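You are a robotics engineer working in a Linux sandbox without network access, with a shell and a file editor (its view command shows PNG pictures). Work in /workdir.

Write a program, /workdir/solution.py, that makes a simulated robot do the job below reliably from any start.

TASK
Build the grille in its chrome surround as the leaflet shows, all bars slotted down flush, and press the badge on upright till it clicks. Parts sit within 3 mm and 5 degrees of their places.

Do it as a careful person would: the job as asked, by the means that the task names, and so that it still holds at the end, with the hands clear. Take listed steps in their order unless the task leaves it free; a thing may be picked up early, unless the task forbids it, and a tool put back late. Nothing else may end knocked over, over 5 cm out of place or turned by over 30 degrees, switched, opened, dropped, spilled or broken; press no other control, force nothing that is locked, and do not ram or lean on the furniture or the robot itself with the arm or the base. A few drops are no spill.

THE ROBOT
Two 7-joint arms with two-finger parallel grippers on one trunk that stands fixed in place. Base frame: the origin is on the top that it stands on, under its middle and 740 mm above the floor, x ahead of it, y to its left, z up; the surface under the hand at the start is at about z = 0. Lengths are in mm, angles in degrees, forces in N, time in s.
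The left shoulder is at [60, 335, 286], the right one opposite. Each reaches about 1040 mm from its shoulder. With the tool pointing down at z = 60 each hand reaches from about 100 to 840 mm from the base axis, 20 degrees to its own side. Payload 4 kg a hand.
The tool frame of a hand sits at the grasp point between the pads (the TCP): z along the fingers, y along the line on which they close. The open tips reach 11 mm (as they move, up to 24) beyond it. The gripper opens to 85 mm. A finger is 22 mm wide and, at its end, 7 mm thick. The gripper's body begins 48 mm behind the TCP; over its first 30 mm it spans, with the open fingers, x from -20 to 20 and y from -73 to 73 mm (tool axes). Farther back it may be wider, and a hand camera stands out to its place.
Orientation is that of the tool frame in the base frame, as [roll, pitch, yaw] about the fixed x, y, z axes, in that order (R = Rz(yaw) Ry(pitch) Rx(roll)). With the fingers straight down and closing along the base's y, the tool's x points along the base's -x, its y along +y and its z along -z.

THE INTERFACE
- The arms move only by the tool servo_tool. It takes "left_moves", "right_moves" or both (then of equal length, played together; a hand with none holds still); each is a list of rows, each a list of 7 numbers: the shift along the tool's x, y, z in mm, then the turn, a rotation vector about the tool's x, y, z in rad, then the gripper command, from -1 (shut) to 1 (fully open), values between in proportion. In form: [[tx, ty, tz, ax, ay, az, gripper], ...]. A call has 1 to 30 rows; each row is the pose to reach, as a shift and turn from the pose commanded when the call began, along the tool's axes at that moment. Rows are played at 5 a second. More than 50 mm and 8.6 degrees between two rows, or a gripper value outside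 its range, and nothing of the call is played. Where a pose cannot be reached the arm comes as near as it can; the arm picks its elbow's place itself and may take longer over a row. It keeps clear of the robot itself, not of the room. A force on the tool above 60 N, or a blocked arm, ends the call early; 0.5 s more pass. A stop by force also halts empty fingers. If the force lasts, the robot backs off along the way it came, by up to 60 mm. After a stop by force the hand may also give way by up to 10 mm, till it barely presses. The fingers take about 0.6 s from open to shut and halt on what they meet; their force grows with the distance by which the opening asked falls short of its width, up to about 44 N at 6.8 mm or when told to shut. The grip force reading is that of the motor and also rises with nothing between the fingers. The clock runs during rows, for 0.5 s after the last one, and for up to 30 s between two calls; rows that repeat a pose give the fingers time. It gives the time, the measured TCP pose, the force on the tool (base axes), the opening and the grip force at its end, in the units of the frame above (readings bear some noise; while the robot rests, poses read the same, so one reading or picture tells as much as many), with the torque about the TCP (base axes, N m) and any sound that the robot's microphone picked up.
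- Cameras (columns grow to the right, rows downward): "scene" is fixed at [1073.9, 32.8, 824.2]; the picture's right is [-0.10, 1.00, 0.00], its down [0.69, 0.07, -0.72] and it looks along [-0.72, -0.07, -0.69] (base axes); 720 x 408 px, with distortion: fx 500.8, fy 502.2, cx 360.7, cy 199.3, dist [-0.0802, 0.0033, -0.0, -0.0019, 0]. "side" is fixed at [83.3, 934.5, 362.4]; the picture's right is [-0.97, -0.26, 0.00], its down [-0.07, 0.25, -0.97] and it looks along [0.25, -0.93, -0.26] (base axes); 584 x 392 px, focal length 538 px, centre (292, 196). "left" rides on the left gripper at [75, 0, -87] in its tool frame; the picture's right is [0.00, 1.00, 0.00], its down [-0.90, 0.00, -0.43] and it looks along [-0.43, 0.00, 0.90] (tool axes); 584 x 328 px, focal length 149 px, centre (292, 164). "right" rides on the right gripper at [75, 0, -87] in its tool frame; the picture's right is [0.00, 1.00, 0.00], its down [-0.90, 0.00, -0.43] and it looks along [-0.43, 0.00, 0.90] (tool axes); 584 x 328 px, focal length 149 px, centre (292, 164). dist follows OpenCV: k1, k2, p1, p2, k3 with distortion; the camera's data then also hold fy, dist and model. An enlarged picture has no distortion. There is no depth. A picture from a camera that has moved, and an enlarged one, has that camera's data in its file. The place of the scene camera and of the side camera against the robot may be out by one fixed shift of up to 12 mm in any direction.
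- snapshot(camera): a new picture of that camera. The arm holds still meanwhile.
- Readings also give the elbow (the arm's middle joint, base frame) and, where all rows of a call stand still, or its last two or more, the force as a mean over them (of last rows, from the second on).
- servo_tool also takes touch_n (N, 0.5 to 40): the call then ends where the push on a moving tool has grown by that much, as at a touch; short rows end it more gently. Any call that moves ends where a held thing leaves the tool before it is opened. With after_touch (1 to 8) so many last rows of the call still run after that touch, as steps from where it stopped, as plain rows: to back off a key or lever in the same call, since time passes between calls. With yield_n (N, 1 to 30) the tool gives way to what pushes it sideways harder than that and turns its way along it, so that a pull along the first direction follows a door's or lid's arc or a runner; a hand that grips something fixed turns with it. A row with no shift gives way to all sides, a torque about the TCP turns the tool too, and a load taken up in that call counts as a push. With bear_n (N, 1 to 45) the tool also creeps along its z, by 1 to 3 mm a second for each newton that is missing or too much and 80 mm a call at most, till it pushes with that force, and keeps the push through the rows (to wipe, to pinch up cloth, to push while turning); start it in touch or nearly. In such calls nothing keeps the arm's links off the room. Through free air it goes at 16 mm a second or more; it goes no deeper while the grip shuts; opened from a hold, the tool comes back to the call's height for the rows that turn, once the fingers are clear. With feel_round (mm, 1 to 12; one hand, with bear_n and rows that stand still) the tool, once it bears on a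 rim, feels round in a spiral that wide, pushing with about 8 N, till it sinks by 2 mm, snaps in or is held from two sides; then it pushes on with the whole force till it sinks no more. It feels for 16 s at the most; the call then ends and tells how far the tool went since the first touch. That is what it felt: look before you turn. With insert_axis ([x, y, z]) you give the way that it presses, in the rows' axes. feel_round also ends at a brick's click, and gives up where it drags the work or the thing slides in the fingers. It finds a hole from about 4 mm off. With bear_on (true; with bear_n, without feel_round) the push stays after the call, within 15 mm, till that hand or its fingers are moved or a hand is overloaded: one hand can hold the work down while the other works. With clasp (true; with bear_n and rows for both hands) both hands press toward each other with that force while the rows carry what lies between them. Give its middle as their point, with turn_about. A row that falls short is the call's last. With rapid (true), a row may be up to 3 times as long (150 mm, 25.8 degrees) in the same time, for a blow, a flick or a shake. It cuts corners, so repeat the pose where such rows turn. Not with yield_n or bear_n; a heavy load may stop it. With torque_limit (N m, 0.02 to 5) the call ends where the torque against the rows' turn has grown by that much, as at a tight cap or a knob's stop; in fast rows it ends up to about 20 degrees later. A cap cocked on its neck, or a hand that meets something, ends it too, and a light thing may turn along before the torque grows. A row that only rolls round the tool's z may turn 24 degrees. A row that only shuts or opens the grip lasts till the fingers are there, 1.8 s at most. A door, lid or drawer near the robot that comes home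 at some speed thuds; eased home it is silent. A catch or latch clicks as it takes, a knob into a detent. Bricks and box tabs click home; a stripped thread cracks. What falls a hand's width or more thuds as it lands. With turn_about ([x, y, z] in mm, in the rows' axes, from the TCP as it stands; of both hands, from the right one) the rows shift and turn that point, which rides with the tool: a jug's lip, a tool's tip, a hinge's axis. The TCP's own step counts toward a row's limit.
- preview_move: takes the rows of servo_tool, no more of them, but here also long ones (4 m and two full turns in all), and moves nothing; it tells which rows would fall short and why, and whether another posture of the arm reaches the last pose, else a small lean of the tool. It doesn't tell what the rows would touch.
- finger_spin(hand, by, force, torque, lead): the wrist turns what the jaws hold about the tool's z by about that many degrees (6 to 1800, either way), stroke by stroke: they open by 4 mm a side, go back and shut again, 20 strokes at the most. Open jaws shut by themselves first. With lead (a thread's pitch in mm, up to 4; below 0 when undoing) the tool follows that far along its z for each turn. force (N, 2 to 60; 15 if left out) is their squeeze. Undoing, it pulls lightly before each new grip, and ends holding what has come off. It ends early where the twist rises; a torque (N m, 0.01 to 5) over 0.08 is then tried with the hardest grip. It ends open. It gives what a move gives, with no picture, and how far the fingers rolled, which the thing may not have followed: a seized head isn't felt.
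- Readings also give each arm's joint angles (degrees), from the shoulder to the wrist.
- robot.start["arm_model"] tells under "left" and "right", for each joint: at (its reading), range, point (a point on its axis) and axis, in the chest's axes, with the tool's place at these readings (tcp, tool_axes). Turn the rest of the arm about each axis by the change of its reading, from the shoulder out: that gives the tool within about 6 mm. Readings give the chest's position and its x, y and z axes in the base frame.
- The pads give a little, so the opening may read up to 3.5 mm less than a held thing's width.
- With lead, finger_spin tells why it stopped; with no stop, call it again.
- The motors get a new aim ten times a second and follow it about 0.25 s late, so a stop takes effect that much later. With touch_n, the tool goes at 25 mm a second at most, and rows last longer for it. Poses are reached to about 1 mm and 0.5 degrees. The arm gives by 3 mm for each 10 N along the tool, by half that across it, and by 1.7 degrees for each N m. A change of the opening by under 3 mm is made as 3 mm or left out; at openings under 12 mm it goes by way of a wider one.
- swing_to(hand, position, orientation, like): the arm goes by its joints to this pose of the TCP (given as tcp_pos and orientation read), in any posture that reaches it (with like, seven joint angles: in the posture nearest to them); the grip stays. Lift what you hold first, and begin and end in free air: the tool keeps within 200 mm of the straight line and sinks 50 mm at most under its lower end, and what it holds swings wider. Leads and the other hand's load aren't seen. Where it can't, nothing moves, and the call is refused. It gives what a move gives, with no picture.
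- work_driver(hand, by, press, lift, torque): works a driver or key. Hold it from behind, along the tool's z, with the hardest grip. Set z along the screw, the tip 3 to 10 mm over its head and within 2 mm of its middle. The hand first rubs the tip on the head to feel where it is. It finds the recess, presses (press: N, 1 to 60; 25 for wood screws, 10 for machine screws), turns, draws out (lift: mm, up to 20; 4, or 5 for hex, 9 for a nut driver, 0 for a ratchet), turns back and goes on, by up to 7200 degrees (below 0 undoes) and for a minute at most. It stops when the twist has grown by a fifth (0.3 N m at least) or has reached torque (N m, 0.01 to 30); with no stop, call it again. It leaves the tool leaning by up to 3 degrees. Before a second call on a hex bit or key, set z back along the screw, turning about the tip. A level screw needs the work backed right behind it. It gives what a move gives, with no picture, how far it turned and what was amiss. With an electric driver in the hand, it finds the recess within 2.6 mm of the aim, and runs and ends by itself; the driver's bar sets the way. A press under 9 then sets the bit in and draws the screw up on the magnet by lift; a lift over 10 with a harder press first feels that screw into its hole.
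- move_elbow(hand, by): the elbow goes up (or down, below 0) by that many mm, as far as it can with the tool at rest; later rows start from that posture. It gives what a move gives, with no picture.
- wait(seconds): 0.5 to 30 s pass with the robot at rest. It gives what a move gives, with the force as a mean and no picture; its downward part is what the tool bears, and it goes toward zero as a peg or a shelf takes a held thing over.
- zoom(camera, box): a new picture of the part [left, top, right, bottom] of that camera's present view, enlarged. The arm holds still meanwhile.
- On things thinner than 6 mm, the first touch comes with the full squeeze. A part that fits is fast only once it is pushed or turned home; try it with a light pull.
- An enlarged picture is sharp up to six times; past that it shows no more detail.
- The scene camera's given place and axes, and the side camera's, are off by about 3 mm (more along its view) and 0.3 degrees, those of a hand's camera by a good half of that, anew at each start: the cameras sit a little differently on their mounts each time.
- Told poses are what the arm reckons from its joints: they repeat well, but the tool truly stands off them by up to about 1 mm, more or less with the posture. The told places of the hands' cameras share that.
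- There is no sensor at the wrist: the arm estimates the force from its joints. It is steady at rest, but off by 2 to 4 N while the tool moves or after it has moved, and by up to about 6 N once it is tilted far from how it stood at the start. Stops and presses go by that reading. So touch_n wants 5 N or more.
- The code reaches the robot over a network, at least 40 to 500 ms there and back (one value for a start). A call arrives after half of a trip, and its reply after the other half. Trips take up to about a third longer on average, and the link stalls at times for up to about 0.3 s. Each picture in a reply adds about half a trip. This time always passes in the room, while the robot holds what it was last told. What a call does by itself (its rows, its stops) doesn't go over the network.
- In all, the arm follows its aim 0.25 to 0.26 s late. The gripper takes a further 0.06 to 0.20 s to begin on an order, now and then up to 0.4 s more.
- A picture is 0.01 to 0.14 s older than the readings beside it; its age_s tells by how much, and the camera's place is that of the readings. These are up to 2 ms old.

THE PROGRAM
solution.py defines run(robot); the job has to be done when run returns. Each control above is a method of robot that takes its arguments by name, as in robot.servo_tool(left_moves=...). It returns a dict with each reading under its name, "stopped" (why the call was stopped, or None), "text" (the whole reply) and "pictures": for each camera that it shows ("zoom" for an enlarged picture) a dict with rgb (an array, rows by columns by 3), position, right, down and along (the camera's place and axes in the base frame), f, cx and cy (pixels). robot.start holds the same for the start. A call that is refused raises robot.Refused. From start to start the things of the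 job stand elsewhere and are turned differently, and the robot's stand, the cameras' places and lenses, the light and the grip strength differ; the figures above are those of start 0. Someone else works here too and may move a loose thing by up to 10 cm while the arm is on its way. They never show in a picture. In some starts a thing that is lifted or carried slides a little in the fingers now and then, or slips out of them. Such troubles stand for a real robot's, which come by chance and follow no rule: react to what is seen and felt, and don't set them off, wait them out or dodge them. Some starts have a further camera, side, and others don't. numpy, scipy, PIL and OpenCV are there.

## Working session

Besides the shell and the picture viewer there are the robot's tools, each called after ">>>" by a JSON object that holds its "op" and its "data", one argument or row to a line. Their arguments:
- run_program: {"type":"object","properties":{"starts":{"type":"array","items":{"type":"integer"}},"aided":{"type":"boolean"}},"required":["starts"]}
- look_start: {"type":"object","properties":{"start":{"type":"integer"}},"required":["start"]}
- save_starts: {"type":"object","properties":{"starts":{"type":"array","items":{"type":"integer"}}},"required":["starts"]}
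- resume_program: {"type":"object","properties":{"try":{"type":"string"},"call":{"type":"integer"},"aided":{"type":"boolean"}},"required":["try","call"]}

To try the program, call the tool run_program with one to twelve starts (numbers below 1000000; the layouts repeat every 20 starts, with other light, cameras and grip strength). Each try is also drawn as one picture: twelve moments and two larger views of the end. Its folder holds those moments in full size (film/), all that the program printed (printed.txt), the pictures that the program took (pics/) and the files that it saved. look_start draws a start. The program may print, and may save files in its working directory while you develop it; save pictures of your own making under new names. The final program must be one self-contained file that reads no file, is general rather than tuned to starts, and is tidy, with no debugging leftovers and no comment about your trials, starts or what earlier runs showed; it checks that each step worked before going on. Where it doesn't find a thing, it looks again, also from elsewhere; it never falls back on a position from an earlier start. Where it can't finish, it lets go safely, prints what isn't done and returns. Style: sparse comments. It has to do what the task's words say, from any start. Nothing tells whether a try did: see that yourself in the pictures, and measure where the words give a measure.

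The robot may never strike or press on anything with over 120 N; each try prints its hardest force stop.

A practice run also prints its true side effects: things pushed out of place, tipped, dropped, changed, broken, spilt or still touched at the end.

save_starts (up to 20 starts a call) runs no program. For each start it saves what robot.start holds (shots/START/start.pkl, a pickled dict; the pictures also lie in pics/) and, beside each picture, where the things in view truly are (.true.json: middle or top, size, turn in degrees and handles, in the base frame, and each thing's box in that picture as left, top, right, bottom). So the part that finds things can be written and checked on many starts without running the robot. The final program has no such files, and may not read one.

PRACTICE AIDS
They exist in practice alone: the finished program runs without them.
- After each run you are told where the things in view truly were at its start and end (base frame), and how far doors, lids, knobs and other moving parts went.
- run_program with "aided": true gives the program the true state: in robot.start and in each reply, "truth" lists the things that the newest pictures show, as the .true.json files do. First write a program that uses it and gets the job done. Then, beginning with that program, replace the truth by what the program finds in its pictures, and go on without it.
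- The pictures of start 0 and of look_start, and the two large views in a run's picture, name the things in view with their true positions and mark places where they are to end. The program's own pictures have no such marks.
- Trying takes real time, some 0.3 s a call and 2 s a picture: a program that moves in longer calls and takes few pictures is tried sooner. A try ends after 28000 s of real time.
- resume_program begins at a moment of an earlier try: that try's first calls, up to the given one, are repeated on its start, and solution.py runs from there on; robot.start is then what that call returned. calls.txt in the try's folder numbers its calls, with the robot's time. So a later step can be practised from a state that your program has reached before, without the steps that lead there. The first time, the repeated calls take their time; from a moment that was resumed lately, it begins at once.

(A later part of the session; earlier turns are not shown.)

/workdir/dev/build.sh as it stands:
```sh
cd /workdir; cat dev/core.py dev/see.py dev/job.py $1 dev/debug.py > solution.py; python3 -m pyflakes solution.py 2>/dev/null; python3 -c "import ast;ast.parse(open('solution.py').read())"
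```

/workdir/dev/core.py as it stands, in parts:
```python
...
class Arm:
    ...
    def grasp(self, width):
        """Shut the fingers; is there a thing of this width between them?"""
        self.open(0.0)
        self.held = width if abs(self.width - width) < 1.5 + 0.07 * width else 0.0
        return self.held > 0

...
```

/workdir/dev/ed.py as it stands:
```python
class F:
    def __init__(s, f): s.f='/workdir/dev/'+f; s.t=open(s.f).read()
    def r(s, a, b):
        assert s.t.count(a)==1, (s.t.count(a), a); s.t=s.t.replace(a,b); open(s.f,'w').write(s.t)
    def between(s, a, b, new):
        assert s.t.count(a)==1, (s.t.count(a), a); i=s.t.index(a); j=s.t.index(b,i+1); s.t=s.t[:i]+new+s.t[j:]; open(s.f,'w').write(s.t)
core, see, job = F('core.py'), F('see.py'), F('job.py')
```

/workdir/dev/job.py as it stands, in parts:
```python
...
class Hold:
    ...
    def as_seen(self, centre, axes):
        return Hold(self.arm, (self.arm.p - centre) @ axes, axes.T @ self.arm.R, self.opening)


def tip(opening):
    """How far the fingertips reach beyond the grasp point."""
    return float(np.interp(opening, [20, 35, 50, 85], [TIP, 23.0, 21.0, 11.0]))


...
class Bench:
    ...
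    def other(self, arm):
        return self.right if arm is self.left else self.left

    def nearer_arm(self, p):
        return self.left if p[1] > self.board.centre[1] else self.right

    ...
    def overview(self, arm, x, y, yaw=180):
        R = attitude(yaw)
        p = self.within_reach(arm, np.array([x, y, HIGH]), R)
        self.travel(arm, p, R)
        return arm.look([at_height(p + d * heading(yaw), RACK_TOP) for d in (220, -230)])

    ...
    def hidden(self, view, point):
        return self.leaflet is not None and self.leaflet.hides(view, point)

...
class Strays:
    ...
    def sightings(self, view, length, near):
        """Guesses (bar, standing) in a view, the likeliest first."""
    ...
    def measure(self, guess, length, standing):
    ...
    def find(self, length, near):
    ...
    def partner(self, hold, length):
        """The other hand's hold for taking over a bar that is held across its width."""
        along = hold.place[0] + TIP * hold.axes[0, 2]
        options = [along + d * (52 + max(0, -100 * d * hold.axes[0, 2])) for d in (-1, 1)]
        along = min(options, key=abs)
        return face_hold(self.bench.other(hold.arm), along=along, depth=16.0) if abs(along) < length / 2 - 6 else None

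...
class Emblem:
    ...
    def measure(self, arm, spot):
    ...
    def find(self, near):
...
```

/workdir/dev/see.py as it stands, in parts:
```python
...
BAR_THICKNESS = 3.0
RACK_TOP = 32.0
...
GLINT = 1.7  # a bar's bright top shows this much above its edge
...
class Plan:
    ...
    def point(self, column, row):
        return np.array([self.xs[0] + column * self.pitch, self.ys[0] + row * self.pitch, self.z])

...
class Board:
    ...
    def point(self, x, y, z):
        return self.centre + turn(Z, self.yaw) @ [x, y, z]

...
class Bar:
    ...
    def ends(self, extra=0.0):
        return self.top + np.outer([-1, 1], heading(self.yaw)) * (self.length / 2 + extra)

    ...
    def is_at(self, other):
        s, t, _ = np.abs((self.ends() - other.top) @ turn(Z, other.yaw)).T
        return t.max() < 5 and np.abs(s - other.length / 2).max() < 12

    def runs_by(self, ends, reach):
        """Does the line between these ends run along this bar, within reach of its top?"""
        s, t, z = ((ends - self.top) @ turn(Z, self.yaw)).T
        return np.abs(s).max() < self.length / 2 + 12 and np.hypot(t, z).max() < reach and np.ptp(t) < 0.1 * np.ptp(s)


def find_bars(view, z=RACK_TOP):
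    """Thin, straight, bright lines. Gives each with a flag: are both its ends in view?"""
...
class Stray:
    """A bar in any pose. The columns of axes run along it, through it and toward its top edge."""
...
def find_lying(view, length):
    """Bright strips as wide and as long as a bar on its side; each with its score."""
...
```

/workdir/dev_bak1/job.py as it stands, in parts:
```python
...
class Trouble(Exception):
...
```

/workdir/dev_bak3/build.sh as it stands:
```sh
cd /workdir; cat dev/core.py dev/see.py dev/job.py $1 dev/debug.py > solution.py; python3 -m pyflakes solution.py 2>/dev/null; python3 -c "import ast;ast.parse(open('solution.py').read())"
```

>>> {"op": "run_program", "data": {
  "starts": [47,51,41,26],
  "aided": true
}}

```text
start 47: the program ran to its end; ended at 1597 s after 672 calls; force stops 0; side effects: none; picture: runs/028_start47/film.png
truly, at the start (base frame, mm): long grille bar middle [420.0, -358.0, 20.0], turned 6.0 degrees; long grille bar middle [424.0, -391.0, 20.0], turned 6.0 degrees; long grille bar middle [427.0, -424.0, 20.0], turned 6.0 degrees; long grille bar middle [431.0, -457.0, 20.0], turned 6.0 degrees; grille cross bar middle [275.0, 275.0, 20.0], turned 16.0 degrees; grille cross bar middle [284.0, 243.0, 20.0], turned 16.0 degrees; grille cross bar middle [293.0, 211.0, 20.0], turned 16.0 degrees; grille cross bar middle [302.0, 180.0, 20.0], turned 16.0 degrees; grille cross bar middle [510.0, 302.0, 20.0], turned 24.0 degrees; grille cross bar middle [524.0, 271.0, 20.0], turned 24.0 degrees; grille cross bar middle [538.0, 241.0, 20.0], turned 24.0 degrees; grille cross bar middle [551.0, 211.0, 20.0], turned 24.0 degrees; grille badge middle [510.0, 42.0, 11.0], turned 77.0 degrees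; drilled block middle [505.0, -270.0, 9.0], turned -90.0 degrees; slotted block middle [425.0, -407.0, 9.0], turned 6.0 degrees; slotted block middle [531.0, 256.0, 9.0], turned 24.0 degrees
truly, at the end (base frame, mm): long grille bar middle [281.0, -100.0, 28.0], turned 90.0 degrees; long grille bar middle [317.0, -101.0, 28.0], turned 90.0 degrees; long grille bar middle [389.0, -101.0, 28.0], turned 90.0 degrees; long grille bar middle [353.0, -101.0, 28.0], turned 90.0 degrees; grille cross bar middle [335.0, -35.0, 28.0], turned 0.0 degrees; grille cross bar middle [335.0, 53.0, 28.0], turned 0.0 degrees; grille cross bar middle [335.0, -79.0, 28.0], turned 0.0 degrees; grille cross bar middle [335.0, 9.0, 28.0], turned 0.0 degrees; grille cross bar middle [335.0, -211.0, 28.0], turned 0.0 degrees; grille cross bar middle [335.0, -123.0, 28.0], turned 0.0 degrees; grille cross bar middle [335.0, -255.0, 28.0], turned 0.0 degrees; grille cross bar middle [335.0, -167.0, 28.0], turned 0.0 degrees; grille badge middle [431.0, -100.0, 49.0], turned -90.0 degrees; slotted block middle [425.0, -407.0, 9.0], turned 6.0 degrees; grille leaflet middle [657.0, -112.0, 133.0], turned -89.0 degrees; drilled block middle [505.0, -270.0, 9.0], turned -90.0 degrees
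Done: all bars are down and the badge has clicked on. {'a part slipped out of the fi': 5}

start 51: the program ran to its end; ended at 1718 s after 802 calls; force stops 0; side effects: none; picture: runs/028_start51/film.png
truly, at the start (base frame, mm): long grille bar middle [502.0, -274.0, 20.0], turned 13.0 degrees; long grille bar middle [509.0, -306.0, 20.0], turned 13.0 degrees; long grille bar middle [516.0, -339.0, 20.0], turned 13.0 degrees; long grille bar middle [524.0, -371.0, 20.0], turned 13.0 degrees; grille cross bar middle [236.0, 372.0, 20.0], turned 8.0 degrees; grille cross bar middle [241.0, 339.0, 20.0], turned 8.0 degrees; grille cross bar middle [245.0, 306.0, 20.0], turned 8.0 degrees; grille cross bar middle [249.0, 273.0, 20.0], turned 8.0 degrees; grille cross bar middle [507.0, 397.0, 20.0], turned -17.0 degrees; grille cross bar middle [497.0, 365.0, 20.0], turned -17.0 degrees; grille cross bar middle [488.0, 334.0, 20.0], turned -17.0 degrees; grille cross bar middle [478.0, 302.0, 20.0], turned -17.0 degrees; grille badge middle [458.0, -64.0, 10.0], turned -44.0 degrees; drilled block middle [505.0, -170.0, 9.0], turned -90.0 degrees; grille leaflet middle [659.0, -1.0, 133.0], turned -89.0 degrees; slotted block middle [493.0, 350.0, 9.0], turned -17.0 degrees
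truly, at the end (base frame, mm): long grille bar middle [281.0, 0.0, 28.0], turned 90.0 degrees; long grille bar middle [317.0, 0.0, 28.0], turned 90.0 degrees; long grille bar middle [389.0, 0.0, 28.0], turned 90.0 degrees; long grille bar middle [353.0, 0.0, 28.0], turned 90.0 degrees; grille cross bar middle [335.0, 66.0, 28.0], turned 0.0 degrees; grille cross bar middle [335.0, 154.0, 28.0], turned 0.0 degrees; grille cross bar middle [335.0, 22.0, 28.0], turned 0.0 degrees; grille cross bar middle [335.0, 110.0, 28.0], turned 0.0 degrees; grille cross bar middle [335.0, -110.0, 28.0], turned 0.0 degrees; grille cross bar middle [335.0, -22.0, 28.0], turned 0.0 degrees; grille cross bar middle [335.0, -155.0, 28.0], turned 0.0 degrees; grille cross bar middle [335.0, -66.0, 28.0], turned 0.0 degrees; grille badge middle [431.0, 0.0, 49.0], turned -91.0 degrees; slotted block middle [493.0, 350.0, 9.0], turned -17.0 degrees; grille leaflet middle [659.0, -1.0, 133.0], turned -89.0 degrees; drilled block middle [505.0, -170.0, 9.0], turned -90.0 degrees
Done: all bars are down and the badge has clicked on. {'a part slipped out of the fi': 4}

start 41: the program ran to its end; ended at 1955 s after 1167 calls; force stops 0; side effects: none; picture: runs/028_start41/film.png
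truly, at the start (base frame, mm): long grille bar middle [307.0, -389.0, 20.0], turned 16.0 degrees; long grille bar middle [316.0, -420.0, 20.0], turned 16.0 degrees; long grille bar middle [324.0, -452.0, 20.0], turned 16.0 degrees; long grille bar middle [333.0, -484.0, 20.0], turned 16.0 degrees; grille cross bar middle [237.0, 349.0, 20.0], turned 7.0 degrees; grille cross bar middle [241.0, 316.0, 20.0], turned 7.0 degrees; grille cross bar middle [245.0, 283.0, 20.0], turned 7.0 degrees; grille cross bar middle [249.0, 250.0, 20.0], turned 7.0 degrees; grille cross bar middle [490.0, 329.0, 20.0], turned -27.0 degrees; grille cross bar middle [475.0, 300.0, 20.0], turned -27.0 degrees; grille cross bar middle [460.0, 271.0, 20.0], turned -27.0 degrees; grille cross bar middle [445.0, 241.0, 20.0], turned -27.0 degrees; grille badge middle [409.0, -3.0, 10.0], turned -107.0 degrees; grille leaflet middle [598.0, -28.0, 133.0], turned -90.0 degrees; drilled block middle [455.0, -220.0, 9.0], turned -90.0 degrees; slotted block middle [320.0, -436.0, 9.0], turned 16.0 degrees
truly, at the end (base frame, mm): long grille bar middle [307.0, -388.0, 20.0], turned 16.0 degrees; long grille bar middle [291.0, 34.0, 44.0], turned 173.0 degrees; long grille bar middle [324.0, -452.0, 20.0], turned 16.0 degrees; long grille bar middle [411.0, -537.0, 12.0], turned -170.0 degrees; grille cross bar middle [237.0, 349.0, 20.0], turned 7.0 degrees; grille cross bar middle [241.0, 316.0, 20.0], turned 7.0 degrees; grille cross bar middle [245.0, 283.0, 20.0], turned 7.0 degrees; grille cross bar middle [249.0, 250.0, 20.0], turned 7.0 degrees; grille cross bar middle [490.0, 329.0, 20.0], turned -27.0 degrees; grille cross bar middle [475.0, 300.0, 20.0], turned -27.0 degrees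; grille cross bar middle [460.0, 271.0, 20.0], turned -27.0 degrees; grille cross bar middle [445.0, 241.0, 20.0], turned -27.0 degrees; grille badge middle [409.0, -3.0, 10.0], turned -107.0 degrees; slotted block middle [320.0, -436.0, 9.0], turned 16.0 degrees; slotted block middle [467.0, 285.0, 9.0], turned -27.0 degrees; slotted block middle [243.0, 300.0, 9.0], turned 7.0 degrees
Not done: 0 of 12 bars are in, and the badge is not rightly on. {'a part slipped out of the fi': 4, 'a 386 mm bar would not go in': 1}

start 26: the program ran to its end; ended at 3216 s after 1318 calls; force stops 0; side effects: none; picture: runs/028_start26/film.png
truly, at the start (base frame, mm): long grille bar middle [297.0, -389.0, 20.0], turned 12.0 degrees; long grille bar middle [304.0, -422.0, 20.0], turned 12.0 degrees; long grille bar middle [311.0, -454.0, 20.0], turned 12.0 degrees; long grille bar middle [318.0, -486.0, 20.0], turned 12.0 degrees; grille cross bar middle [233.0, 350.0, 20.0], turned 24.0 degrees; grille cross bar middle [247.0, 319.0, 20.0], turned 24.0 degrees; grille cross bar middle [260.0, 289.0, 20.0], turned 24.0 degrees; grille cross bar middle [274.0, 259.0, 20.0], turned 24.0 degrees; grille cross bar middle [459.0, 354.0, 20.0], turned -15.0 degrees; grille cross bar middle [450.0, 322.0, 20.0], turned -15.0 degrees; grille cross bar middle [442.0, 291.0, 20.0], turned -15.0 degrees; grille cross bar middle [434.0, 259.0, 20.0], turned -15.0 degrees; grille badge middle [459.0, -109.0, 10.0], turned 40.0 degrees; drilled block middle [505.0, -220.0, 9.0], turned -90.0 degrees; grille leaflet middle [653.0, -110.0, 133.0], turned -89.0 degrees; slotted block middle [308.0, -438.0, 9.0], turned 12.0 degrees
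truly, at the end (base frame, mm): long grille bar middle [389.0, -51.0, 28.0], turned 90.0 degrees; long grille bar middle [317.0, -51.0, 28.0], turned 90.0 degrees; long grille bar middle [281.0, -51.0, 28.0], turned 90.0 degrees; long grille bar middle [353.0, -51.0, 28.0], turned 90.0 degrees; grille cross bar middle [335.0, 15.0, 28.0], turned 0.0 degrees; grille cross bar middle [336.0, 103.0, 28.0], turned 0.0 degrees; grille cross bar middle [335.0, -29.0, 28.0], turned 0.0 degrees; grille cross bar middle [335.0, 59.0, 28.0], turned 0.0 degrees; grille cross bar middle [335.0, -161.0, 28.0], turned 0.0 degrees; grille cross bar middle [335.0, -73.0, 28.0], turned 0.0 degrees; grille cross bar middle [335.0, -206.0, 28.0], turned 0.0 degrees; grille cross bar middle [335.0, -117.0, 28.0], turned 0.0 degrees; grille badge middle [431.0, -50.0, 49.0], turned -90.0 degrees; slotted block middle [308.0, -438.0, 9.0], turned 12.0 degrees; grille leaflet middle [653.0, -110.0, 133.0], turned -89.0 degrees; drilled block middle [505.0, -220.0, 9.0], turned -90.0 degrees
Done: all bars are down and the badge has clicked on. {'a part slipped out of the fi': 5, 'a fallen 286 mm bar could no': 2}
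```

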